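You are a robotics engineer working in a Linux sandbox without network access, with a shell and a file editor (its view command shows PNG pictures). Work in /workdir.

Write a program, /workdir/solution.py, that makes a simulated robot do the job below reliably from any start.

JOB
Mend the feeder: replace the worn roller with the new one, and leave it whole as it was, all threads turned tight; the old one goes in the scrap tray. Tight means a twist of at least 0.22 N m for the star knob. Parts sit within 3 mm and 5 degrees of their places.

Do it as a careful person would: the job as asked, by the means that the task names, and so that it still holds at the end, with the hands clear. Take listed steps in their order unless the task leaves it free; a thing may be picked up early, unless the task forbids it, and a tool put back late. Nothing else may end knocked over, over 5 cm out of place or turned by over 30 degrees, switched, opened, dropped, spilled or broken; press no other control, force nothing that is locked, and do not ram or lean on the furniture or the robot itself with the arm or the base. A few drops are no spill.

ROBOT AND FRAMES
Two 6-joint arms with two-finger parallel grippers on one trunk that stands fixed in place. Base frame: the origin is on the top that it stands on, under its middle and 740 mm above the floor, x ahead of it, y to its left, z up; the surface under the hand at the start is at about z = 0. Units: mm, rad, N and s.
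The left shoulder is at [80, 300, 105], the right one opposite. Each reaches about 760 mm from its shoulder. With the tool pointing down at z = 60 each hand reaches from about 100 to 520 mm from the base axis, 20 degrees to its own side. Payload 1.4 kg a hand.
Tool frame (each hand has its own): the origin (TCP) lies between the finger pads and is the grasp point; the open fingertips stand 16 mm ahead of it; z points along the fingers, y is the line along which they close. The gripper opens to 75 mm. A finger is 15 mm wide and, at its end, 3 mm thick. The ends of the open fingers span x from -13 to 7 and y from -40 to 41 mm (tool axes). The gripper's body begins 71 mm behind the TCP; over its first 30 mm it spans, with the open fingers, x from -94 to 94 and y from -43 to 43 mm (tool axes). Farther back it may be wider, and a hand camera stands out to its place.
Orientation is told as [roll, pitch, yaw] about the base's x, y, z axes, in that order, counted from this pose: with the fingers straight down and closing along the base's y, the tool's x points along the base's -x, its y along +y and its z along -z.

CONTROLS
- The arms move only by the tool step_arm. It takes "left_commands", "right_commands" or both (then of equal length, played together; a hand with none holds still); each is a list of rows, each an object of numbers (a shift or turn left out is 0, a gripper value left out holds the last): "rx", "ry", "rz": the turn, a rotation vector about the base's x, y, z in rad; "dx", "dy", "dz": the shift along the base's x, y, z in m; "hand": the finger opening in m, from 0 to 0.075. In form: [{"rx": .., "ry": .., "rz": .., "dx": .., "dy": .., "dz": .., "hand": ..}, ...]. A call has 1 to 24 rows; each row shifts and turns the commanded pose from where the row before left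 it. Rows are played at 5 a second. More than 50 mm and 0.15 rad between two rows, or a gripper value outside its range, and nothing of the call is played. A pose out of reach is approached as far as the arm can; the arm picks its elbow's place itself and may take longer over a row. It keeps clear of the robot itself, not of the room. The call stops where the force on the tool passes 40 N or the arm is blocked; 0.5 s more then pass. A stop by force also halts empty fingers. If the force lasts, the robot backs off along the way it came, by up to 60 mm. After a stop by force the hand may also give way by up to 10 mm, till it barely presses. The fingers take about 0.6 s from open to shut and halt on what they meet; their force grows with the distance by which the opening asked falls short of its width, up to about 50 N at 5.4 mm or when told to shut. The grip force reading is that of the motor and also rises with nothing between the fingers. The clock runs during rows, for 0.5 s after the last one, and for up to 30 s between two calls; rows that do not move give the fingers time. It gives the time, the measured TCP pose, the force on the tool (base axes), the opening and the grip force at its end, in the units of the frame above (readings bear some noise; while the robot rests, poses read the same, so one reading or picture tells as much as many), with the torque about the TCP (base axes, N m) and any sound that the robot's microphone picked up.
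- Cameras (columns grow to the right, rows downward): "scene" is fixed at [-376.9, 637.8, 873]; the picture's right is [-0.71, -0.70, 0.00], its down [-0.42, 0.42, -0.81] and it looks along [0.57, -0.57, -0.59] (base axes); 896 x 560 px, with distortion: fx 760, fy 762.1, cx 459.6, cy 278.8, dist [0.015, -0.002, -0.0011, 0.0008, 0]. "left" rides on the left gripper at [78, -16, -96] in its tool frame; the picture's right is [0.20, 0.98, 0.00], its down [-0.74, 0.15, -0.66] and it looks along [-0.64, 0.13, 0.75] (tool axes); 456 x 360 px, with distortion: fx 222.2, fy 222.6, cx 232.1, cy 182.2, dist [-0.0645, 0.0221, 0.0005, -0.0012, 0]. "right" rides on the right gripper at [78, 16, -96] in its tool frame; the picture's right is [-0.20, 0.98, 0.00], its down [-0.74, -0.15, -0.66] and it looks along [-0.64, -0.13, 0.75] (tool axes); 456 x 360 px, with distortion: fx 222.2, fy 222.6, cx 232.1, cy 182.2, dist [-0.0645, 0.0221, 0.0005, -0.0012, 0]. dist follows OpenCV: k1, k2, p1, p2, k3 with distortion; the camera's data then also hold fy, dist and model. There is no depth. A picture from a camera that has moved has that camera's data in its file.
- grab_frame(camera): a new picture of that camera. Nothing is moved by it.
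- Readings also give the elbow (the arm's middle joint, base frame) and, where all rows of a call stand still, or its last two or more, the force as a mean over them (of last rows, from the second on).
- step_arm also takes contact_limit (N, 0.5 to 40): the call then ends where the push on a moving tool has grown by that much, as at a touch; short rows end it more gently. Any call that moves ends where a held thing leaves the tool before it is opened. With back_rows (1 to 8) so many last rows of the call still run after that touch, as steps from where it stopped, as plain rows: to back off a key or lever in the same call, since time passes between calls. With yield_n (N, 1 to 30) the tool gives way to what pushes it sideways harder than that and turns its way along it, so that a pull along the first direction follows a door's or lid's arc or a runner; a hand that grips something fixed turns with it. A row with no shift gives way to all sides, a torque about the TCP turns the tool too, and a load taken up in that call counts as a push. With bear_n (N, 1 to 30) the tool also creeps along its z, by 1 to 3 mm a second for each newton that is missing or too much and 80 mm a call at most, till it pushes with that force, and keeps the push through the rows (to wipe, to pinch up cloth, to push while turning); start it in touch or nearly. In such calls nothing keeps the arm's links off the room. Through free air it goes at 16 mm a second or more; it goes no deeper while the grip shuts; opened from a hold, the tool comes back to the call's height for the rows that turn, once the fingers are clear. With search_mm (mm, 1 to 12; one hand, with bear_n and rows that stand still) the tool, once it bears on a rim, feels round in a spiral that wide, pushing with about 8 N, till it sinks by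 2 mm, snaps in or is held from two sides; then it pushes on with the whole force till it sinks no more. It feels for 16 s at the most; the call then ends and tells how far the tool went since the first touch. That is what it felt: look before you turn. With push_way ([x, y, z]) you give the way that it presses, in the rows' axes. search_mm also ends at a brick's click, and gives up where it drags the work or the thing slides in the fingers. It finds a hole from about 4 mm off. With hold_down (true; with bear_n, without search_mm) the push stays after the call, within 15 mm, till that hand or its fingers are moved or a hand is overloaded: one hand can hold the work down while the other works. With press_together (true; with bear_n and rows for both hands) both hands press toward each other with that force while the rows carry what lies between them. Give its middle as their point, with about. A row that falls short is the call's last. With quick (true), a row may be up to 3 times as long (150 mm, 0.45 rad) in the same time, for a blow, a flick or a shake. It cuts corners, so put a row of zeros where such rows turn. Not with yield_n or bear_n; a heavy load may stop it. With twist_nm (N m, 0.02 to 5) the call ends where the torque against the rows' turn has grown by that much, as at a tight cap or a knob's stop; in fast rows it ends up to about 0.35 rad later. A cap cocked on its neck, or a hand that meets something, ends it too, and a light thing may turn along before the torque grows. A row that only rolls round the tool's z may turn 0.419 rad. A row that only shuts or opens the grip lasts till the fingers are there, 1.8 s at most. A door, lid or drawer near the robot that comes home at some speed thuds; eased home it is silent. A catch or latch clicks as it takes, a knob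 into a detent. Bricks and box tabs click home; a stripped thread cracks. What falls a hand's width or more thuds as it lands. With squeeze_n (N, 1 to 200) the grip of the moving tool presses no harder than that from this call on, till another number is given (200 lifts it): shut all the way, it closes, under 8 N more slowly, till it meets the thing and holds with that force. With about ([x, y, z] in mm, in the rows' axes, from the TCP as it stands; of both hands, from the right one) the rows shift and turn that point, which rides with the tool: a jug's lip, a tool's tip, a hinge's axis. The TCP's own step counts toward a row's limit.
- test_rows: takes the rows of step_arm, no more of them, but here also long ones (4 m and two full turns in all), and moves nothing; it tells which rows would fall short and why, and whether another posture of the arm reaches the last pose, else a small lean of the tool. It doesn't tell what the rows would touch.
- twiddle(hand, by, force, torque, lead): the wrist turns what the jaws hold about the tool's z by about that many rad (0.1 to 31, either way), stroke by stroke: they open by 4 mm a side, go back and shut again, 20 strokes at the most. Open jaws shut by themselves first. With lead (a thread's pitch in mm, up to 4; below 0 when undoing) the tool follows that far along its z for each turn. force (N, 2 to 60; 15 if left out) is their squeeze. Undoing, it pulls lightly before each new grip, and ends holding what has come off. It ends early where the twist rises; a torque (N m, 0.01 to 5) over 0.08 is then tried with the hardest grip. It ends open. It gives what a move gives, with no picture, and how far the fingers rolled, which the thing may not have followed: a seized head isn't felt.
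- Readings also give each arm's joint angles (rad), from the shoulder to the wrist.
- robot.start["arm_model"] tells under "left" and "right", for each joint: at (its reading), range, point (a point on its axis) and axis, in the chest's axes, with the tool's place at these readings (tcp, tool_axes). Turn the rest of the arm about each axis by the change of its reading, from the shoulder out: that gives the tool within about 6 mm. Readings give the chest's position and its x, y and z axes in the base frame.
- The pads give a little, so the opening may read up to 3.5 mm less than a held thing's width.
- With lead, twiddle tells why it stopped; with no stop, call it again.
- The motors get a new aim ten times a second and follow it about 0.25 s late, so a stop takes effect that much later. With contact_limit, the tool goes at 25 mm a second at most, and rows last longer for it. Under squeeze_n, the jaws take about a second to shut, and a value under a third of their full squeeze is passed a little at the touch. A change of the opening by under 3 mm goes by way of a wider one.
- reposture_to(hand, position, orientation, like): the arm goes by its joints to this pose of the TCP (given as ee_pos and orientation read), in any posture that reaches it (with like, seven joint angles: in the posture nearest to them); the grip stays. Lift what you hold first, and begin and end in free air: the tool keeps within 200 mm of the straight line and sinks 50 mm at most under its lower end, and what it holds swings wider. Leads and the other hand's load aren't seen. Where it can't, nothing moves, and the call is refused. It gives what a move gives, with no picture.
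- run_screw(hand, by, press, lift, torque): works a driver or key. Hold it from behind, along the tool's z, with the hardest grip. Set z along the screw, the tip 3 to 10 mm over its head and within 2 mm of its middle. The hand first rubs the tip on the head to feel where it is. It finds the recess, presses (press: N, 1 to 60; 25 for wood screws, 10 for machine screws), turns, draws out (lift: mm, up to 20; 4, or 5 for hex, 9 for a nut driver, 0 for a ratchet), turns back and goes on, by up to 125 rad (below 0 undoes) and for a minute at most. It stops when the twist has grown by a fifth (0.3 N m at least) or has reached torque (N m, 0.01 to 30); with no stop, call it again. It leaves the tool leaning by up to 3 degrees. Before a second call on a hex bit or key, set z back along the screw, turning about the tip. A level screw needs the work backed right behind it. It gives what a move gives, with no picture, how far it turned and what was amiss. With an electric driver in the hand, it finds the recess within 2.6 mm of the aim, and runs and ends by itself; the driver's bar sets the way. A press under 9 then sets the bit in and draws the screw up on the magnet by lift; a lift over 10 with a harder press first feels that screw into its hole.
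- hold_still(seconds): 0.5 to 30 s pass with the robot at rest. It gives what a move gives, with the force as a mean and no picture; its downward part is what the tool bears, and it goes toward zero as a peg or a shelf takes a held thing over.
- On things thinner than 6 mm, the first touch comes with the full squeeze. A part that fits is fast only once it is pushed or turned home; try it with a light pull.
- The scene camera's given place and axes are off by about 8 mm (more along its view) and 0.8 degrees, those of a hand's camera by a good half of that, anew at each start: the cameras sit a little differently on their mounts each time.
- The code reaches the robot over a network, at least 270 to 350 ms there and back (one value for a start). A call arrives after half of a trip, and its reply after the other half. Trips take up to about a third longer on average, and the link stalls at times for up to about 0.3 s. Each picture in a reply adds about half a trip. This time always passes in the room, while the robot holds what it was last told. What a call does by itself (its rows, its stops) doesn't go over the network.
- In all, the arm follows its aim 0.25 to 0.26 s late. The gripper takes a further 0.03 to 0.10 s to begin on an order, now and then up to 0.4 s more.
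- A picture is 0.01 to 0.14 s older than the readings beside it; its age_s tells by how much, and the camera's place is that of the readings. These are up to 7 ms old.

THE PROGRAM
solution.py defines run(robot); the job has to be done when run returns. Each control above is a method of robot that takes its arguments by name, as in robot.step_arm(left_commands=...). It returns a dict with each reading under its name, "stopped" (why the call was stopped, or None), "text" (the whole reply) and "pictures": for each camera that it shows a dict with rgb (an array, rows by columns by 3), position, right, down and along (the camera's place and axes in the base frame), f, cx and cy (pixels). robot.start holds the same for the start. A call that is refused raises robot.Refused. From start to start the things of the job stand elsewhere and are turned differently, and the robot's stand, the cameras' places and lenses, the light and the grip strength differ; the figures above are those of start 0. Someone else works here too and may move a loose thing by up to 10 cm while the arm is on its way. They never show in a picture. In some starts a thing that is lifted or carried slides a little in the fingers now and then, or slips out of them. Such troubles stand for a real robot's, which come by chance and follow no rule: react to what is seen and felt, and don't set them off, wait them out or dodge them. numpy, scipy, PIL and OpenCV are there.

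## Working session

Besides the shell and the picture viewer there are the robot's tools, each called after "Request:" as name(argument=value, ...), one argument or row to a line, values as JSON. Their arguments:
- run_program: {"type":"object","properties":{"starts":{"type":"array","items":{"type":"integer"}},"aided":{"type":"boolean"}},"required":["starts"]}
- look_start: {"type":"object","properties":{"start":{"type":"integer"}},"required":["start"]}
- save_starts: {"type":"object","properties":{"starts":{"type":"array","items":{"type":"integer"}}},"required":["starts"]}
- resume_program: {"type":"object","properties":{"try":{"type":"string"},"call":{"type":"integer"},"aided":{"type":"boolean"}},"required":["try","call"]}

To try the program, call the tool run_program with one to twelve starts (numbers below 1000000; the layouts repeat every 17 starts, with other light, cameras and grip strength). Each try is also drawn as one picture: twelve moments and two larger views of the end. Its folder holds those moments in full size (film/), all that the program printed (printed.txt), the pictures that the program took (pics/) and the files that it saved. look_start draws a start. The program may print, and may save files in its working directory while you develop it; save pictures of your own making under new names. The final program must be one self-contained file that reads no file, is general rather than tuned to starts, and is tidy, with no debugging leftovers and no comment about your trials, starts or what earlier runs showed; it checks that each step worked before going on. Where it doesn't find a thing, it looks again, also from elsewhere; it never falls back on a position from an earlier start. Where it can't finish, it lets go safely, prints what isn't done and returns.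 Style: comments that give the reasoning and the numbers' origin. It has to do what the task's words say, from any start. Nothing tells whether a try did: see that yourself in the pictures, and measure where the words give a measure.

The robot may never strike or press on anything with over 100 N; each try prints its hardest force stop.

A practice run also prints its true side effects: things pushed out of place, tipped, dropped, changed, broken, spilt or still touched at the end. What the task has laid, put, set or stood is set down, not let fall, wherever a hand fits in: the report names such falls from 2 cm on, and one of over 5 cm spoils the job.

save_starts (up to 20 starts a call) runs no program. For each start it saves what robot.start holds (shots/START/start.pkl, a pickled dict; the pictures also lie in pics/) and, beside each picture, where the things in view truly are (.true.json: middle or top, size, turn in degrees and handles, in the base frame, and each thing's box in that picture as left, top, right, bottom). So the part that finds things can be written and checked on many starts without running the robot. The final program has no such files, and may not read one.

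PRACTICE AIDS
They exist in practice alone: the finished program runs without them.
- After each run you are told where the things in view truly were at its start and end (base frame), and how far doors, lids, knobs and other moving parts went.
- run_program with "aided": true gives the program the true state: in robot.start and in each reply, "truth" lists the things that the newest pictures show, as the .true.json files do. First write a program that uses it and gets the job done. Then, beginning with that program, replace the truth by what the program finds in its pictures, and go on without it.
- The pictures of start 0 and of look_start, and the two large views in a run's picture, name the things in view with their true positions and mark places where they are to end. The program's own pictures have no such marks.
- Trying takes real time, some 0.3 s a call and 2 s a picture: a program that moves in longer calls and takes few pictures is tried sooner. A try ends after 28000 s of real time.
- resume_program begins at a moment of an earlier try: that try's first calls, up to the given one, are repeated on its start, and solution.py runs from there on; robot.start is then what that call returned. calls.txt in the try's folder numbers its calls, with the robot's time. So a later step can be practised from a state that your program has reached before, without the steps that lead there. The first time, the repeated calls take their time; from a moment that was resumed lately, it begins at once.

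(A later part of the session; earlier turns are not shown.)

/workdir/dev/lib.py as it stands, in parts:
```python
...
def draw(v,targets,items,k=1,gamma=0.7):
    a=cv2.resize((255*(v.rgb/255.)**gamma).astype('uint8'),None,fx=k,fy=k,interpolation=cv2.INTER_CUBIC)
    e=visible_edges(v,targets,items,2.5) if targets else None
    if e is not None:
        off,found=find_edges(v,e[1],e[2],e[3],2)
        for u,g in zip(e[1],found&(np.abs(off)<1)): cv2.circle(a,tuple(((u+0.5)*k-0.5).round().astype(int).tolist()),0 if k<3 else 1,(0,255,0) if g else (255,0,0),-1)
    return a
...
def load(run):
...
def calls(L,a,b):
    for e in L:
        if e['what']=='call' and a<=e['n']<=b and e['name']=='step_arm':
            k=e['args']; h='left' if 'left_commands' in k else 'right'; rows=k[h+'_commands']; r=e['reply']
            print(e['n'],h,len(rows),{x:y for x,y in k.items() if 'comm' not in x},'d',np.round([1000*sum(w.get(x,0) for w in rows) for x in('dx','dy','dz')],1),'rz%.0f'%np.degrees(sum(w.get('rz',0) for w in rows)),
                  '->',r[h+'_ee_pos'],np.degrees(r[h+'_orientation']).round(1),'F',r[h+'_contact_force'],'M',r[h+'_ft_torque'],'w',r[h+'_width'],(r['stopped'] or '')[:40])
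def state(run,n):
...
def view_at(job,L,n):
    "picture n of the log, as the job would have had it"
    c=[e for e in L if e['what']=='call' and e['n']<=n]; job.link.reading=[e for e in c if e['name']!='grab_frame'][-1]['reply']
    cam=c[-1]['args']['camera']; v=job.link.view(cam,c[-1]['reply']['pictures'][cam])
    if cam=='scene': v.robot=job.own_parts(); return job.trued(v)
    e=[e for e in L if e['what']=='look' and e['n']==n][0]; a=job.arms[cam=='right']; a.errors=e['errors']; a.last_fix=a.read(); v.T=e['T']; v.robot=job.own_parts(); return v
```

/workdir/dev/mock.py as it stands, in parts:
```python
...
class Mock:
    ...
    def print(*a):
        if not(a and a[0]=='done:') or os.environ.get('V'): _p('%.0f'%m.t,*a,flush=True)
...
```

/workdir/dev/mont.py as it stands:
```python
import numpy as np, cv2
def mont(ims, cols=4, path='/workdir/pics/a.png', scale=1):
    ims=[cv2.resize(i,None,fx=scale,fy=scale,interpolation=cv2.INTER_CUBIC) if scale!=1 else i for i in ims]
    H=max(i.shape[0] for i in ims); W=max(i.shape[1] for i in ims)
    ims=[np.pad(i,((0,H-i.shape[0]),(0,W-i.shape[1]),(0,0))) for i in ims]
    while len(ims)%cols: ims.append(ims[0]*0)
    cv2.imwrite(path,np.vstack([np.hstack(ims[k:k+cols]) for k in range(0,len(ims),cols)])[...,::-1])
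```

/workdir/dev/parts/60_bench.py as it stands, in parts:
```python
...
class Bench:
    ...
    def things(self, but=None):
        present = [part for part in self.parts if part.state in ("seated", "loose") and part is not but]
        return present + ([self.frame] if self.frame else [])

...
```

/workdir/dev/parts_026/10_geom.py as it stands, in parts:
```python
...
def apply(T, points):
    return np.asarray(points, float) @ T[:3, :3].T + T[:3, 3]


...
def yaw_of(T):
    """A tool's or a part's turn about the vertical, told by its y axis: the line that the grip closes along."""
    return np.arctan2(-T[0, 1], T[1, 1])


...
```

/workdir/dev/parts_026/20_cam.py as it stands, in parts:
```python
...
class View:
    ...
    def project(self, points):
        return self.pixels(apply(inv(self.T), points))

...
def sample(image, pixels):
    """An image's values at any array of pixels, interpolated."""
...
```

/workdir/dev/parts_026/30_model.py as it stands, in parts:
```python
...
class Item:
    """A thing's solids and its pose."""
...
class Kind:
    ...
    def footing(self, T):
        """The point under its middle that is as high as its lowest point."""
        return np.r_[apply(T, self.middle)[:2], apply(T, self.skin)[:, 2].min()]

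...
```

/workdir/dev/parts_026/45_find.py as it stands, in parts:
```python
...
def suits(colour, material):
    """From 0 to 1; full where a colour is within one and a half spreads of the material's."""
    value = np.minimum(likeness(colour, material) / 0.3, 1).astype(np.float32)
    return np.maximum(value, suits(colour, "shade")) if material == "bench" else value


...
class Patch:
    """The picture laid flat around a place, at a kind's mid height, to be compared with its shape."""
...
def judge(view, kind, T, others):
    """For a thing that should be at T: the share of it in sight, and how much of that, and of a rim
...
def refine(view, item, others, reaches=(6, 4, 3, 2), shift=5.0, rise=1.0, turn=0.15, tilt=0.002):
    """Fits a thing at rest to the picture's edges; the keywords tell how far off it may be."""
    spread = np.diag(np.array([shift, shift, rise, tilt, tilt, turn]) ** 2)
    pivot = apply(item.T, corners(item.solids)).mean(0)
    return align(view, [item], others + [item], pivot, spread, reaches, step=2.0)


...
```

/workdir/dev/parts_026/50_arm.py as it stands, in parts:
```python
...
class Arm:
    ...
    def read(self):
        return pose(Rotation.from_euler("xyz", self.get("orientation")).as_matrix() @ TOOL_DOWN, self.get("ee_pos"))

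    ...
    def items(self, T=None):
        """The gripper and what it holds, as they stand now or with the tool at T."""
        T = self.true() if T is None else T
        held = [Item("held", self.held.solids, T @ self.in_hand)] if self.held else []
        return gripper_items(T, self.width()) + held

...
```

View /workdir/runs/031_start13/film.png

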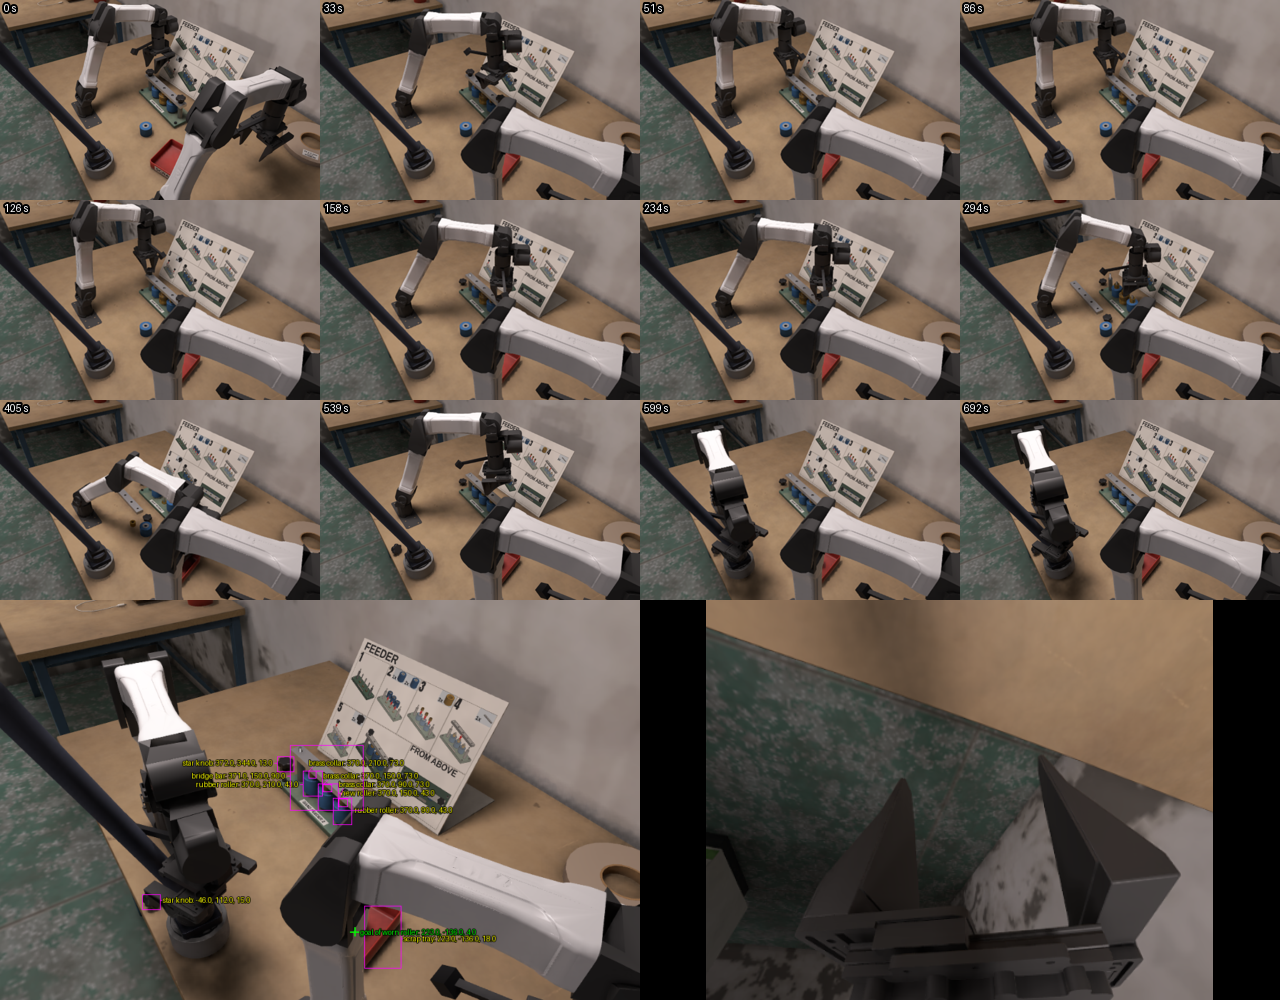

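```bash
cd /workdir/dev; python3 - <<'E'
exec(open('lib.py').read())
L=load('031_start13')
calls(L,141,147)
for e in L:
    if e['what']=='call' and e['n'] in (144,145,146,252,254): print(e['n'],[l for l in e['reply']['text'].split('\n') if not l.startswith(('left_','right_','chest','t:'))]);print()
print(L[0]['start']['arm_model']['left']['range'])
L=load('015_start26')
for e in L:
    if e['what']=='call' and e['name']=='step_arm' and (e['reply']['left_width']<3 or e['reply']['right_width']<3): n=e['n']; break
calls(L,n-3,n+1)
for e in L:
    if e['what']=='call' and e['n'] in (n,n+1,n+2): print(e['n'],[l for l in e['reply']['text'].split('\n') if not l.startswith(('left_','right_','chest','t:'))]);print()
E
cd ..; for r in runs/031_start4 runs/031_start16; do grep -v "look \|STATE" $r/trace.txt | cut -c1-160 | head -150 > /tmp/$(basename $r).txt; done; head -70 /tmp/031_start4.txt
```

```text
141 left 4 {'contact_limit': 20} d [ -4.1   1.5 -67.9] rz0 -> [370.0, 151.6, 61.2] [  0.    1.9 -74. ] F [-1.4, -0.5, 1.5] M [-0.03, 0.0, -0.01] w 65.7 
143 left 1 {} d [ 5.  -2.6  0.9] rz1 -> [372.3, 151.1, 58.7] [  0.1   1.8 -73.8] F [-3.4, 1.7, -1.0] M [0.01, -0.02, -0.02] w 65.7 
144 left 1 {} d [0. 0. 0.] rz0 -> [372.3, 150.2, 58.9] [ -0.2   1.8 -73.6] F [-2.5, 1.4, 0.0] M [0.03, -0.03, -0.01] w 45.8 
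145 left 6 {'contact_limit': 30} d [-0.6  0.6 78.4] rz0 -> [372.2, 151.1, 100.9] [ -3.5   4.6 -74. ] F [-13.2, 7.4, -17.8] M [0.11, -0.71, -0.19] w 10.0 
146 left 8 {} d [ -1.8   1.  -39.6] rz-0 -> [372.3, 150.6, 99.2] [ -3.5   4.6 -74.1] F [-4.4, 0.9, 0.1] M [-0.2, -0.65, -0.22] w 10.0 
147 left 1 {} d [0. 0. 0.] rz0 -> [372.3, 150.6, 99.3] [ -3.5   4.6 -74.1] F [-2.3, 0.5, 0.3] M [0.01, 0.05, -0.02] w 48.0 
144 ["left joints allow a turn about the tool's z of: [1.222, -2.967]"]

145 ["left joints allow a turn about the tool's z of: [1.222, -2.967]"]

146 ["left joints allow a turn about the tool's z of: [1.222, -2.967]"]

252 ["left hand out of reach, approached as far as the arm can: row 18 (row 18: the arm would meet the robot's body; short by 13.0 mm and 0.017 rad)", "left joints allow a turn about the tool's z of: [0.0, 0.0]"]

254 ["left hand out of reach, approached as far as the arm can: row 1 (row 1: the arm would meet the robot's body; short by 5.0 mm and 0.0 rad)", "left joints allow a turn about the tool's z of: [0.349, 0.0]"]

[[-2.58309, 3.01942], [-1.53589, 2.05949], [0.0, 0.0], [0.03491, 3.05433], [-1.53589, 1.53589], [0.03491, 3.10669], [-2.05949, 2.05949]]
120 left 1 {} d [-0.5  2.  -2.7] rz-0 -> [318.6, 298.9, 55.5] [ 2.3 -0.1 73.5] F [-0.7, 0.4, 0.4] M [-0.06, 0.03, -0.01] w 66.0 
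121 left 1 {} d [0. 0. 0.] rz0 -> [319.1, 299.2, 55.4] [ 2.2 -0.2 73.5] F [1.4, 1.0, 2.2] M [-0.01, 0.11, 0.03] w 46.0 
122 left 6 {'contact_limit': 30} d [ 3.9  0.7 84.4] rz0 -> [321.1, 298.9, 133.5] [ 2.2 -0.6 73.5] F [1.2, 0.5, -0.4] M [0.0, -0.02, -0.01] w 0.0 
123 left 1 {} d [ 1.7 -0.5 -4. ] rz-0 -> [321.6, 299.2, 133.7] [ 2.1 -0.7 73.5] F [0.0, 0.3, 0.9] M [-0.03, 0.0, 0.0] w 0.0 stopped in row 1 (left hand): the held t
122 ["left joints allow a turn about the tool's z of: [3.491, -0.873]"]

123 ["left joints allow a turn about the tool's z of: [3.491, -0.873]", 'stopped in row 1 (left hand): the held thing left the tool; the commanded pose is now the measured one']

124 ["left joints allow a turn about the tool's z of: [3.491, -0.873]"]

0 #0   FAULTS {7: 52.76559059310888, 3: 121.77513528894747, 4: 49.483282526026805}
30 #15    calibrate left -> _  1.6s
30 #16    locate new roller _ 0.28 -> False  
30 #16    locate new roller _ 0.28 -> True  
30 #16    search new roller _ -> None  
30 #16    locate scrap tray _ 0.28 -> False  
30 #16    locate scrap tray _ 0.28 -> False  
30 #16    locate scrap tray _ 0.28 -> False  
30 #16    locate scrap tray _ 0.28 -> False  
30 #16    locate scrap tray _ 0.28 -> False  
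30 #16    locate scrap tray _ 0.10 -> False  
30 #16    locate scrap tray _ 0.10 -> False  
30 #16    locate scrap tray _ 0.10 -> True  
41 #20    locate scrap tray _ 0.28 -> False  
41 #20    inspect scrap tray -> False  
41 #20    locate scrap tray _ 0.10 -> True  
51 #24    locate scrap tray _ 0.28 -> False  
51 #24    inspect scrap tray -> False  
51 #24    locate scrap tray _ 0.10 -> True  
61 #28    locate scrap tray _ 0.28 -> False  
61 #28    inspect scrap tray -> False  
61 #29    locate scrap tray _ 0.10 -> True  
71 #33    locate scrap tray _ 0.28 -> False  
71 #33    inspect scrap tray -> False  
77 #35    locate scrap tray _ 0.10 -> False  
81 #37    locate scrap tray _ 0.10 -> False  
85 #39    locate scrap tray _ 0.10 -> False  
89 #41    locate scrap tray _ 0.10 -> True  
98 #45    locate scrap tray _ 0.28 -> False  
98 #45    inspect scrap tray -> False  
98 #46    locate scrap tray _ 0.10 -> True  
108 #50    locate scrap tray _ 0.28 -> False  
108 #50    inspect scrap tray -> False  
117 #53    locate scrap tray _ 0.10 -> False  
122 #55    locate scrap tray _ 0.10 -> True  
130 #59    locate scrap tray _ 0.28 -> False  
130 #59    inspect scrap tray -> False  
136 #61    locate scrap tray _ 0.10 -> False  
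142 #63    locate scrap tray _ 0.10 -> True  
150 #67    locate scrap tray _ 0.28 -> False  
150 #67    inspect scrap tray -> False  
150 #68    locate scrap tray _ 0.10 -> True  
161 #72    locate scrap tray _ 0.28 -> False  
161 #72    inspect scrap tray -> False  
170 #75    locate scrap tray _ 0.10 -> False  
176 #77    locate scrap tray _ 0.10 -> True  
184 #81    locate scrap tray _ 0.28 -> False  
184 #81    inspect scrap tray -> False  
193 #84    locate scrap tray _ 0.10 -> False  
197 #86    locate scrap tray _ 0.10 -> False  
197 #87    locate scrap tray _ 0.10 -> True  
211 #92    locate scrap tray _ 0.28 -> False  
211 #92    inspect scrap tray -> False  1.5s
215 #94    locate scrap tray _ 0.10 -> True  
223 #98    locate scrap tray _ 0.28 -> False  
223 #98    inspect scrap tray -> False  1.5s
253 #111    calibrate right -> _  1.5s
258 #113    locate scrap tray _ 0.10 -> True  
266 #117    locate scrap tray _ 0.28 -> True  
266 #117    inspect scrap tray -> True  
266 #117    search scrap tray _ -> None  27.4s
266 #117    winder left knob -> W(left,0,90)  
283 #123    sight_knob W(left,0,90) -> 97.49  
357 #137    pulls_off -> False  
364 #139    pulls_off -> True  
369 #141    carry left _ -> (_,<[315.0, 450.0, 0.0] y30 t0>)  
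378 #148    track left knob _ -> True  
378 #148    put left <[315.0, 450.0, 0.0] y30 t0> -> None  
378 #148 done: take off the left knob
378 #148    winder right knob -> W(left,0,90)  
```

```bash
cd /workdir; cat dev/parts/20_cam.py dev/parts/45_find.py
```

```text
# ---------------------------------------------------------------- pictures

class View:
    """One picture with its lens and its place T (columns: right, down, along)."""

    def __init__(self, picture):
        self.rgb = np.ascontiguousarray(picture["rgb"])
        self.height, self.width = self.rgb.shape[:2]
        self.K = np.array([[picture["f"], 0, picture["cx"]],
                           [0, picture.get("fy", picture["f"]), picture["cy"]], [0, 0, 1.0]])
        self.dist = np.array(picture.get("dist", np.zeros(5)), float)
        u, _, vt = np.linalg.svd(np.array([picture["right"], picture["down"], picture["along"]], float).T)
        self.given = pose(u @ vt, picture["position"])
        self.T = self.given

    def pixels(self, local):
        """Pixels of points that are given in the camera's own axes."""
        depth = np.maximum(local[..., 2], 1e-3)
        x, y = np.clip(local[..., 0] / depth, -3, 3), np.clip(local[..., 1] / depth, -3, 3)
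        k1, k2, p1, p2, k3 = self.dist
        r2 = x * x + y * y
        radial = 1 + r2 * (k1 + r2 * (k2 + r2 * k3))
        u = x * radial + 2 * p1 * x * y + p2 * (r2 + 2 * x * x)
        v = y * radial + p1 * (r2 + 2 * y * y) + 2 * p2 * x * y
        return np.stack([u * self.K[0, 0] + self.K[0, 2], v * self.K[1, 1] + self.K[1, 2]], -1)

    def project(self, points):
        return self.pixels(apply(inv(self.T), points))

    def rays(self, pixels):
        """Directions through pixels, in the camera's own axes, with a depth of 1."""
        flat = cv2.undistortPoints(np.asarray(pixels, float).reshape(-1, 1, 2), self.K, self.dist)[:, 0]
        return np.column_stack([flat, np.ones(len(flat))])

    def on_level(self, pixels, z):
        """Where the rays through pixels meet the level plane at height z."""
        rays = self.rays(pixels) @ self.T[:3, :3].T
        reach = (z - self.T[2, 3]) / np.minimum(rays[:, 2], -1e-3)
        return self.T[:3, 3] + rays * reach[:, None]

    def inside(self, pixels, border=1.0):
        u, v = pixels[..., 0], pixels[..., 1]
        return (u >= border) & (v >= border) & (u <= self.width - 1 - border) & (v <= self.height - 1 - border)


def sample(image, pixels):
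    """An image's values at any array of pixels, interpolated."""
    flat = pixels.reshape(1, -1, 2).astype(np.float32)
    parts = [cv2.remap(image, flat[:, i:i + 30000], None, cv2.INTER_LINEAR, borderMode=cv2.BORDER_REPLICATE)[0]
             for i in range(0, flat.shape[1], 30000)]
    if not parts:
        return np.zeros(pixels.shape[:-1] + image.shape[2:], image.dtype)
    return np.concatenate(parts).reshape(pixels.shape[:-1] + image.shape[2:])


# Each material in log colour, counted from the bench top in the same picture, which cancels the
# light and the camera's cast: least and most brightness, log(R/G), log(B/G), and their spread.
MATERIALS = {
    "bench": (-1.1, 0.5, 0.00, 0.00, 0.030, 0.040),
    "shade": (-2.2, -0.5, 0.02, -0.04, 0.050, 0.070),
    "green": (-1.3, 0.3, -0.26, 0.11, 0.055, 0.050),
    "blue": (-1.7, 0.3, -0.55, 0.52, 0.130, 0.130),
    "red": (-1.6, 0.4, 0.68, 0.14, 0.240, 0.075),
    "black": (-2.6, -0.65, -0.14, 0.21, 0.070, 0.080),
    "alu": (-0.6, 0.9, -0.13, 0.19, 0.060, 0.070),
    "steel": (-1.0, 0.4, -0.15, 0.17, 0.060, 0.070),
    "white": (-0.4, 0.9, -0.16, 0.21, 0.040, 0.050),
    "worn": (-1.5, 0.1, 0.08, -0.34, 0.070, 0.130),
    "brass": (-1.5, 0.4, 0.13, -0.50, 0.090, 0.200),
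}


def log_colour(rgb):
    logs = np.log(cv2.GaussianBlur(rgb.astype(np.float32), (0, 0), 0.7) + 8)   # 8 tames the grain in the dark
    return np.dstack([logs.mean(2), logs[..., 0] - logs[..., 1], logs[..., 2] - logs[..., 1]])


def bench_colour(view, raw):
    """The commonest orange among the pixels that look at the bench within the arms' reach."""
    grid = np.mgrid[2:view.width:4, 2:view.height:4].reshape(2, -1).T
    spot = view.on_level(grid, 0)
    colour = raw[grid[:, 1], grid[:, 0]]
    colour = colour[(np.abs(spot[:, 0] - 270) < 250) & (np.abs(spot[:, 1]) < 600) & (colour[:, 0] > 3.8)
                    & (colour[:, 2] < -0.03) & (colour[:, 1] < 0.45)]
    warmth = colour[:, 1] - colour[:, 2]
    if len(colour) < 300 or np.percentile(warmth, 85) < 0.15:
        return None
    middle = np.median(colour[warmth > np.percentile(warmth, 85) - 0.08], 0)
    for width in (0.08, 0.05, 0.04):
        near = np.linalg.norm(colour[:, 1:] - middle[1:], axis=1) < width
        if near.any():
            middle = np.median(colour[near], 0)
    return middle


def likeness(colour, material):
    """From 0 to 1: how well colours suit a material."""
    low, high, a, b, spread_a, spread_b = MATERIALS[material]
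    off = np.maximum(np.maximum(low - colour[..., 0], colour[..., 0] - high), 0) / 0.15
    return np.exp(-0.5 * (off ** 2 + ((colour[..., 1] - a) / spread_a) ** 2 + ((colour[..., 2] - b) / spread_b) ** 2))


# ---------------------------------------------------------------- finding things by colour and shape

def suits(colour, material):
    """From 0 to 1; full where a colour is within one and a half spreads of the material's."""
    value = np.minimum(likeness(colour, material) / 0.3, 1).astype(np.float32)
    return np.maximum(value, suits(colour, "shade")) if material == "bench" else value


def materials_seen(view, items, pixels):
    """For each pixel the material that it should show, and how far away. The robot has many colours."""
    depth, seen, pairs = cast(view, items, pixels.reshape(-1, 2))
    names = ["robot" if item.name in RIDING else solid.material for item, solid in pairs] + ["bench"]
    return np.array(names)[seen].reshape(pixels.shape[:-1]), depth.reshape(pixels.shape[:-1])


def widen(mask, by):
    return cv2.dilate(mask.astype(np.uint8), cv2.getStructuringElement(cv2.MORPH_ELLIPSE, (2 * by + 1,) * 2)) > 0


def accounted_for(colour, known, slack):
    """Where a known thing, give or take some cells, explains the colour."""
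    result = widen(known == "robot", slack)
    for material in set(known.flat) - {"robot", "bench"}:
        result |= widen(known == material, slack) & (suits(colour, material) > 0.5)
    return result


def patches(view, kind, others, levels, expected=None):
    """Places on the levels where the picture shows a patch of the kind's colour that is about large
    enough, and that none of the known things accounts for. For each level, the likeliest come first."""
    pixels, shape = cells(view, 2)
    coarse, coarse_shape = cells(view, 6)
    known = materials_seen(view, others, coarse.reshape(coarse_shape + (2,)))[0]
    known = known[np.ix_(*(np.minimum(np.arange(n) // 3, most - 1) for n, most in zip(shape, coarse_shape)))]
    colour = sample(view.colour, pixels).reshape(shape + (3,))
    mask = (suits(colour, kind.material) > 0.5) & ~accounted_for(colour, known, 3)
    for level in levels:
        places = view.on_level(pixels, level + kind.middle[2]).reshape(shape + (3,))
        near = mask & (np.abs(places[..., 0] - 280) < 380) & (np.abs(places[..., 1]) < 800)
        count, labels = cv2.connectedComponents(cv2.morphologyEx(near.astype(np.uint8), cv2.MORPH_OPEN, np.ones((2, 2))))
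        area = (2 * np.linalg.norm(places - view.T[:3, 3], axis=2) / view.K[0, 0]) ** 2
        sums = [np.bincount(labels.ravel(), (area * value).ravel(), count)[1:] for value in (1, *places.transpose(2, 0, 1))]
        share = sums[0] / np.prod(np.sort(kind.size)[1:])
        centres = np.column_stack([sums[1] / sums[0], sums[2] / sums[0], np.full(count - 1, level)])
        odd = np.abs(np.log(share)) + (0 if expected is None else np.linalg.norm(centres - expected, axis=1) / 150)
        yield from centres[[k for k in np.argsort(odd) if 0.06 < share[k] < 6][:5]]


class Patch:
    """The picture laid flat around a place, at a kind's mid height, to be compared with its shape."""

    def __init__(self, view, kind, others, place, span):
        self.view, self.kind, self.place = view, kind, place
        self.cell = np.clip(kind.size.max() / 28, 1.2, 4.5)
        centre = place + kind.middle
        slant = np.linalg.norm((view.T[:3, 3] - centre)[:2]) / max(view.T[2, 3] - centre[2], 1)
        half = int((np.hypot(*kind.size[:2]) / 2 + kind.size[2] * min(slant, 2) * 0.7) / self.cell) + 6
        self.free = int(span / self.cell)
        self.window = np.s_[self.free:self.free + 2 * half + 1, self.free:self.free + 2 * half + 1]
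        steps = np.arange(-half - self.free, half + self.free + 1) * self.cell
        points = centre + np.dstack([*np.meshgrid(steps, steps), np.zeros((len(steps),) * 2)])
        self.pixels = view.project(points)
        known, self.depth = materials_seen(view, others, self.pixels)
        self.covered = self.depth < np.linalg.norm(points - view.T[:3, 3], axis=2) - kind.size[2] / 2
        colour = sample(view.colour, self.pixels)
        self.suits = {m: suits(colour, m) for m in {solid.material for solid in kind.solids}}
        own = self.suits[kind.material]
        self.suits["bench"] = np.where(known == "bench", suits(colour, "bench"), 1 - own)
        # What would look the same without the thing tells nothing.
        self.telling = view.inside(self.pixels) & ~widen(known == "robot", 2) & ~(accounted_for(colour, known, 2) & (own > 0.5))

    def layers(self, T):
        """Where each material shows with the thing at T ("bench" is a rim around it), and how far away."""
        seen, depth = materials_seen(self.view, [Item("", self.kind.solids, T)], self.pixels[self.window])
        layers = {m: seen == m for m in self.suits}
        layers["bench"] = widen(seen != "bench", 5) & ~widen(seen != "bench", 1)
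        return layers, depth

    def slide(self, lying):
        """Slides the shape over the picture; gives the best score and the pose there. The rim can only
        count against it, or bare bench would outdo a thing that is mostly hidden."""
        weight = self.telling & ~self.covered
        worth = {m: (value - 1) * 0.6 if m == "bench" else value - 0.45 for m, value in self.suits.items()}
        score = sum(cv2.matchTemplate(worth[m] * weight, layer.astype(np.float32), cv2.TM_CCORR)
                    for m, layer in self.layers(shifted(lying, self.place))[0].items())
        _, top, _, at = cv2.minMaxLoc(score)
        return top, shifted(lying, self.place + np.r_[np.subtract(at, self.free) * self.cell, 0])


def judge(view, kind, T, others):
    """For a thing that should be at T: the share of it in sight, and how much of that, and of a rim
    around it, has the right colour."""
    patch = Patch(view, kind, others, kind.footing(T), 0)
    layers, depth = patch.layers(T)
    right = sum(patch.suits[m] * layer for m, layer in layers.items())
    rim = layers.pop("bench") & patch.telling
    whole = np.any(list(layers.values()), axis=0)
    inside = whole & patch.telling & (depth < patch.depth + 1)
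    if not inside.any() or not rim.any():
        return 0.0, 0.0
    return inside.sum() / whole.sum(), right[inside].mean() * right[rim].mean()


def refine(view, item, others, reaches=(6, 4, 3, 2), shift=5.0, rise=1.0, turn=0.15, tilt=0.002):
    """Fits a thing at rest to the picture's edges; the keywords tell how far off it may be."""
    spread = np.diag(np.array([shift, shift, rise, tilt, tilt, turn]) ** 2)
    pivot = apply(item.T, corners(item.solids)).mean(0)
    return align(view, [item], others + [item], pivot, spread, reaches, step=2.0)


def guesses(view, kind, others, place, least):
    """For each way of lying, the pose near a place that suits the picture best, if it suits it at all."""
    size = kind.size.max()
    patch = Patch(view, kind, others, place, 0.6 * size)
    for rest in kind.rests:
        # With this step of turn the ends are 6 mm off at the most.
        _, T = max(map(patch.slide, kind.lying(rest, np.clip(24 / size, 0.12, 0.3))), key=lambda found: found[0])
        sight, match = judge(view, kind, T, others)
        if sight > 0.15 and match > least:
            yield T


def feeder_in(view, levels):
    """The feeder's pose in a picture, or None. A camera that looks at a flat angle, and is tilted by a
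    degree, puts the bench 25 mm too high or low and the feeder 80 mm off. So the feeder's height is left
    free, and its size tells the distance. Half of it may be hidden; a false match has a tenth of the edges."""
    best = (100, None)
    for place in patches(view, FEEDER, view.robot, levels):
        for T in guesses(view, FEEDER, view.robot, place, 0.1):
            item = Item("", FEEDER.solids, T)
            fit = refine(view, item, view.robot, (10, 8, 6, 4, 3, 2, 2), shift=40, rise=15, tilt=0.01)
            if fit.share > 0.3 and fit.count > best[0]:
                best = fit.count, item.T
            if fit.share > 0.55 and fit.count > 150:
                return item.T
    return best[1]
```

```bash
cd /workdir/dev; cat mont.py; python3 - <<'E'
exec(open('lib.py').read())
L=load('031_start4')
ims=[]
for e in L:
    if e['what']=='call' and e['name']=='grab_frame' and e['n'] in (16,18,20,22,24,26,28,115,117):
        cam=e['args']['camera']; p=e['reply']['pictures'][cam]; print(e['n'],cam)
        ims.append(cv2.resize(p['rgb'],(456,360)) if cam=='scene' else p['rgb'])
mont(ims,3)
E
```

```text
import numpy as np, cv2
def mont(ims, cols=4, path='/workdir/pics/a.png', scale=1):
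    ims=[cv2.resize(i,None,fx=scale,fy=scale,interpolation=cv2.INTER_CUBIC) if scale!=1 else i for i in ims]
    H=max(i.shape[0] for i in ims); W=max(i.shape[1] for i in ims)
    ims=[np.pad(i,((0,H-i.shape[0]),(0,W-i.shape[1]),(0,0))) for i in ims]
    while len(ims)%cols: ims.append(ims[0]*0)
    cv2.imwrite(path,np.vstack([np.hstack(ims[k:k+cols]) for k in range(0,len(ims),cols)])[...,::-1])
16 scene
18 left
20 left
22 left
24 left
26 left
28 left
115 right
117 right
```

View /workdir/pics/a.png

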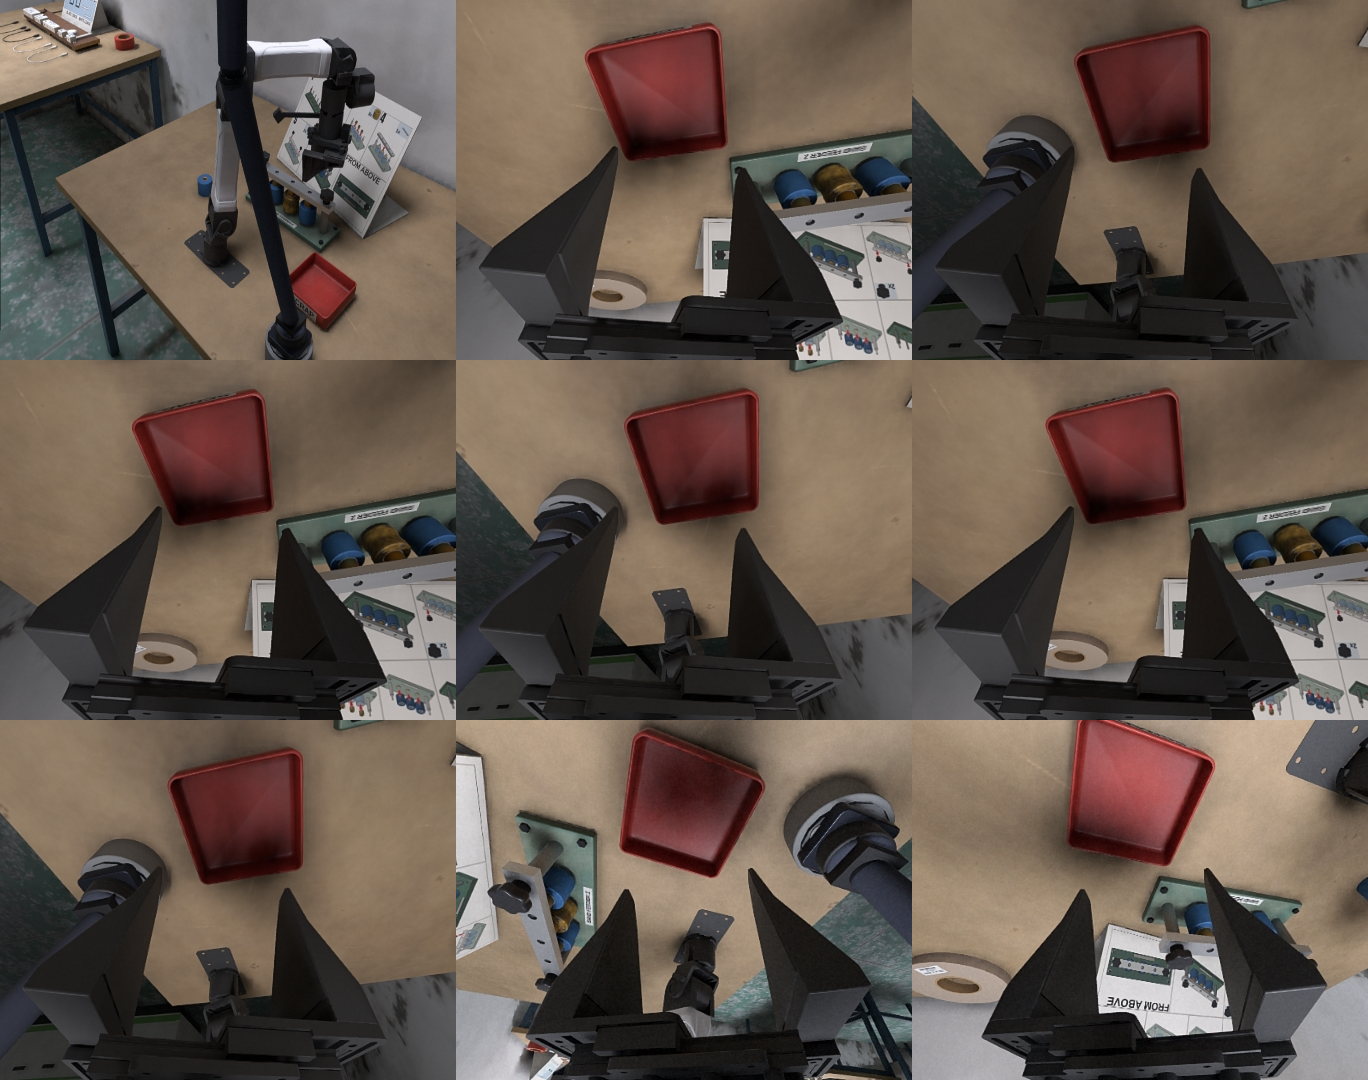

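```bash
cd /workdir/dev; ls ../runs/031_start4/*.pkl; python3 - <<'E'
exec(open('lib.py').read())
L=load('031_start4')
import re
n0=min(int(re.findall(r'state_(\d+)',f)[0]) for f in glob.glob('/workdir/runs/031_start4/state_*.pkl'))
job=state('031_start4',n0)
tr=job.tray; print(tr.T[:3,3],np.degrees(yaw_of(tr.T)))
print([t for t in L[0]['start']['truth'] if 'tray' in t['name']])
ims=[]
for n in (16,18,20,22,24,115,117):
    v=view_at(job,L,n)
    others=job.bench.things(tr)+v.robot
    it=Item('t',tr.solids,tr.T)
    fit=refine(v,it,others,(10,7,5,3,2,2),5,0.7)
    px=v.project(apply(tr.T,np.mgrid[-50:51:10,-50:51:10,4:5].reshape(3,-1).T)); c=sample(v.colour,px)
    print(n,'share %.2f least %.2f count %d'%(fit.share,fit.least,fit.count),judge(v,TRAY,it.T,others),it.T[:3,3],'col',np.percentile(c,[10,50,90],axis=0).T.round(2).tolist(),'suits',suits(c,'red').mean(), 'bench',job.link.bench)
    ims.append(draw(v,[it],others+[it],2) if n!=16 else draw(v,[it],others+[it],1))
mont(ims[:4],2)
E
```

```text
../runs/031_start4/first.pkl
../runs/031_start4/log.pkl
../runs/031_start4/state_117.pkl
../runs/031_start4/state_148.pkl
../runs/031_start4/state_180.pkl
../runs/031_start4/state_197.pkl
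../runs/031_start4/state_237.pkl
../runs/031_start4/state_274.pkl
../runs/031_start4/state_295.pkl
../runs/031_start4/state_315.pkl
../runs/031_start4/state_354.pkl
../runs/031_start4/state_399.pkl
[168.18  38.65  -2.15] -1.709248297839967
[{'name': 'scrap tray', 'top': [166.0, 39.0, 4.0], 'size': [124.0, 124.0], 'yaw': -91.0}, {'name': 'scrap tray', 'centre': [166.0, 39.0, 18.0], 'size': [130.0, 130.0, 35.0], 'yaw': -91.0, 'tilt': 0, 'foot_top_z': [0.0, 35.0]}]
16 share 0.69 least 0.41 count 77 (np.float64(0.8588850174216028), np.float32(0.69029975)) [162.79  37.56  -2.28] col [[-0.55, -0.43, -0.37], [0.61, 0.74, 0.8], [0.12, 0.14, 0.17]] suits 0.94130576 bench {'scene': array([ 4.81,  0.15, -0.17], dtype=float32), 'right': array([ 4.95,  0.13, -0.17], dtype=float32), 'left': array([ 4.74,  0.15, -0.2 ], dtype=float32)}
18 share 0.72 least 0.42 count 252 (np.float64(0.9662576687116564), np.float32(0.4312265)) [169.08  36.54  -5.21] col [[-0.82, -0.42, -0.31], [0.42, 0.52, 0.59], [0.17, 0.19, 0.2]] suits 0.9903683 bench {'scene': array([ 4.81,  0.15, -0.17], dtype=float32), 'right': array([ 4.95,  0.13, -0.17], dtype=float32), 'left': array([ 4.79,  0.16, -0.19], dtype=float32)}
20 share 0.75 least 0.68 count 183 (np.float64(1.0), np.float32(0.8848289)) [166.2   35.72  -3.39] col [[-1.1, -0.68, -0.46], [0.45, 0.55, 0.62], [0.17, 0.19, 0.2]] suits 0.9994537 bench {'scene': array([ 4.81,  0.15, -0.17], dtype=float32), 'right': array([ 4.95,  0.13, -0.17], dtype=float32), 'left': array([ 4.7 ,  0.15, -0.2 ], dtype=float32)}
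22 share 0.69 least 0.40 count 235 (np.float64(0.9762611275964391), np.float32(0.4226989)) [170.05  36.4   -5.47] col [[-0.98, -0.46, -0.35], [0.44, 0.54, 0.61], [0.17, 0.18, 0.2]] suits 0.99034184 bench {'scene': array([ 4.81,  0.15, -0.17], dtype=float32), 'right': array([ 4.95,  0.13, -0.17], dtype=float32), 'left': array([ 4.7 ,  0.16, -0.19], dtype=float32)}
24 share 0.65 least 0.46 count 234 (np.float64(1.0), np.float32(0.4559396)) [166.3   34.98  -4.43] col [[-1.16, -0.71, -0.47], [0.45, 0.56, 0.64], [0.16, 0.18, 0.2]] suits 0.99987197 bench {'scene': array([ 4.81,  0.15, -0.17], dtype=float32), 'right': array([ 4.95,  0.13, -0.17], dtype=float32), 'left': array([ 4.83,  0.15, -0.19], dtype=float32)}
115 share 0.73 least 0.34 count 238 (np.float64(1.0), np.float32(0.38201654)) [164.59  39.69  -4.78] col [[-1.36, -0.82, -0.41], [0.36, 0.51, 0.71], [0.12, 0.17, 0.19]] suits 0.9813073 bench {'scene': array([ 4.81,  0.15, -0.17], dtype=float32), 'right': array([ 4.99,  0.12, -0.15], dtype=float32), 'left': array([ 4.83,  0.15, -0.19], dtype=float32)}
117 share 0.71 least 0.67 count 238 (np.float64(0.9749216300940439), np.float32(0.39214018)) [167.33  38.08  -5.15] col [[-0.74, -0.23, -0.1], [0.42, 0.51, 0.56], [0.17, 0.19, 0.2]] suits 0.9989778 bench {'scene': array([ 4.81,  0.15, -0.17], dtype=float32), 'right': array([ 4.95,  0.13, -0.17], dtype=float32), 'left': array([ 4.83,  0.15, -0.19], dtype=float32)}
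```

View /workdir/pics/a.png

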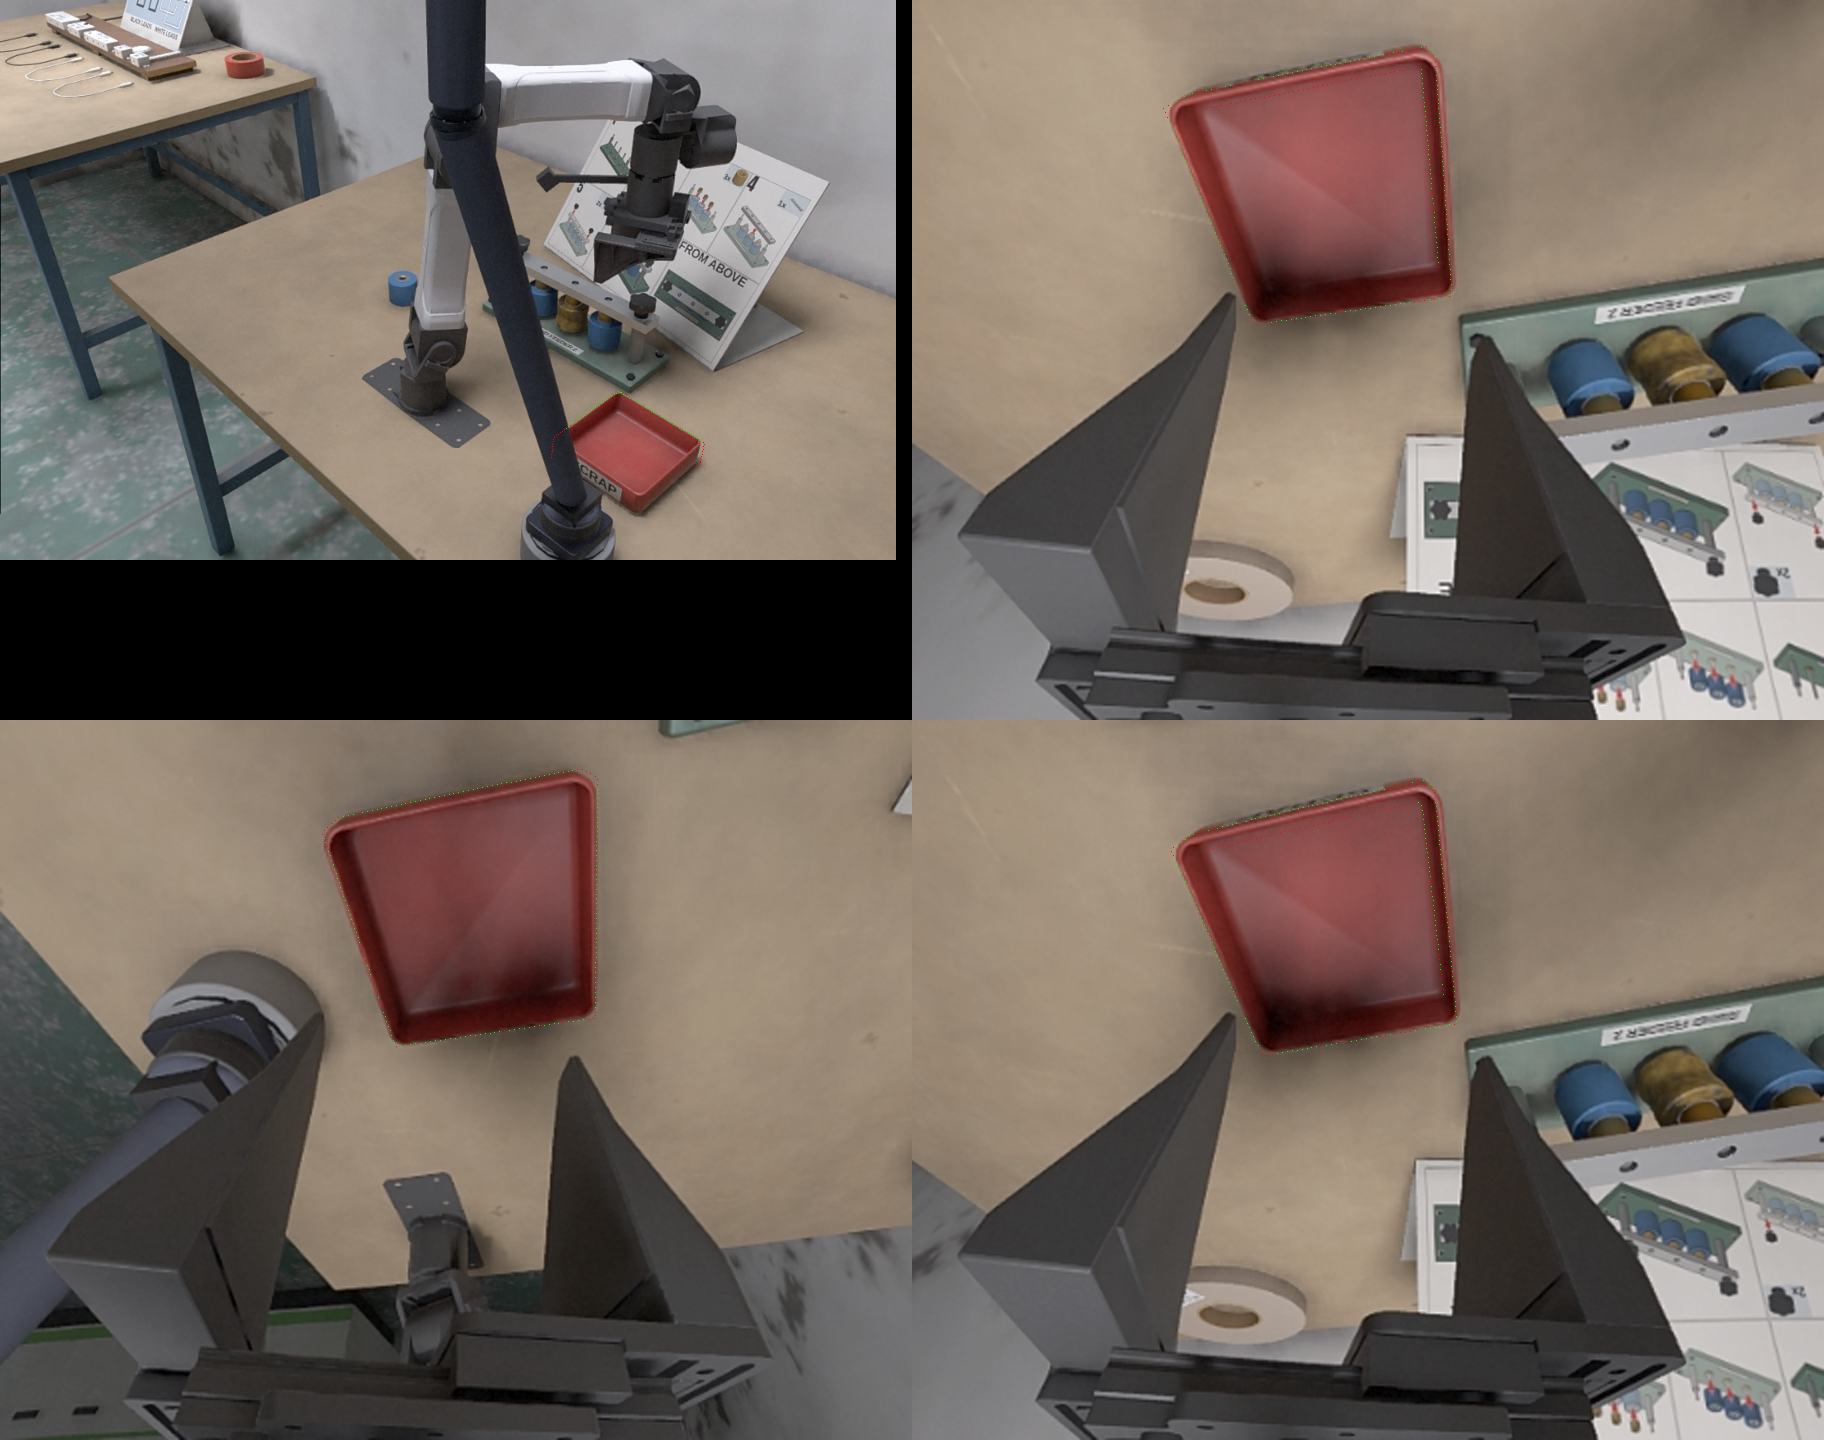

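```bash
cd /workdir/dev; cat > t_tray4.py <<'E'
exec(open('lib.py').read())
L=load('031_start4')
job=state('031_start4',117)
tr=job.tray
ims=[]
for n in (18,20,22,24,115,117):
    v=view_at(job,L,n)
    others=job.bench.things(tr)+v.robot
    it=Item('t',tr.solids,tr.T)
    fit=refine(v,it,others,(10,7,5,3,2,2),5,0.7)
    kind=TRAY;T=it.T
    patch = Patch(v, kind, others, kind.footing(T), 0)
    layers, depth = patch.layers(T)
    right = sum(patch.suits[m] * layer for m, layer in layers.items())
    rim = layers.pop("bench") & patch.telling
    whole = np.any(list(layers.values()), axis=0)
    inside = whole & patch.telling & (depth < patch.depth + 1)
    c=sample(v.colour,patch.pixels)
    print(n,right[inside].mean(),right[rim].mean(),np.percentile(c[rim],[10,50,90],axis=0).T.round(3).tolist())
    ims.append(np.dstack([suits(v.colour,'bench')*255]*3).astype('uint8'))
mont(ims,3)
E
python3 t_tray4.py
```

```text
18 0.7030271 0.61338526 [[-0.775, -0.289, 0.025], [-0.011, 0.008, 0.55], [-0.003, 0.029, 0.195]]
20 0.888638 0.9957136 [[-0.483, -0.16, -0.033], [-0.007, 0.003, 0.012], [-0.0, 0.018, 0.038]]
22 0.68698454 0.61529607 [[-0.853, -0.303, 0.016], [-0.01, 0.008, 0.576], [-0.004, 0.029, 0.194]]
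24 0.7162712 0.636546 [[-1.026, -0.3, -0.051], [-0.005, 0.009, 0.599], [0.001, 0.029, 0.189]]
115 0.60388 0.6326034 [[-1.02, -0.214, 0.044], [-0.006, 0.008, 0.547], [-0.005, 0.015, 0.185]]
117 0.6625064 0.591904 [[-0.759, -0.174, 0.146], [-0.011, 0.021, 0.511], [-0.007, 0.028, 0.196]]
```

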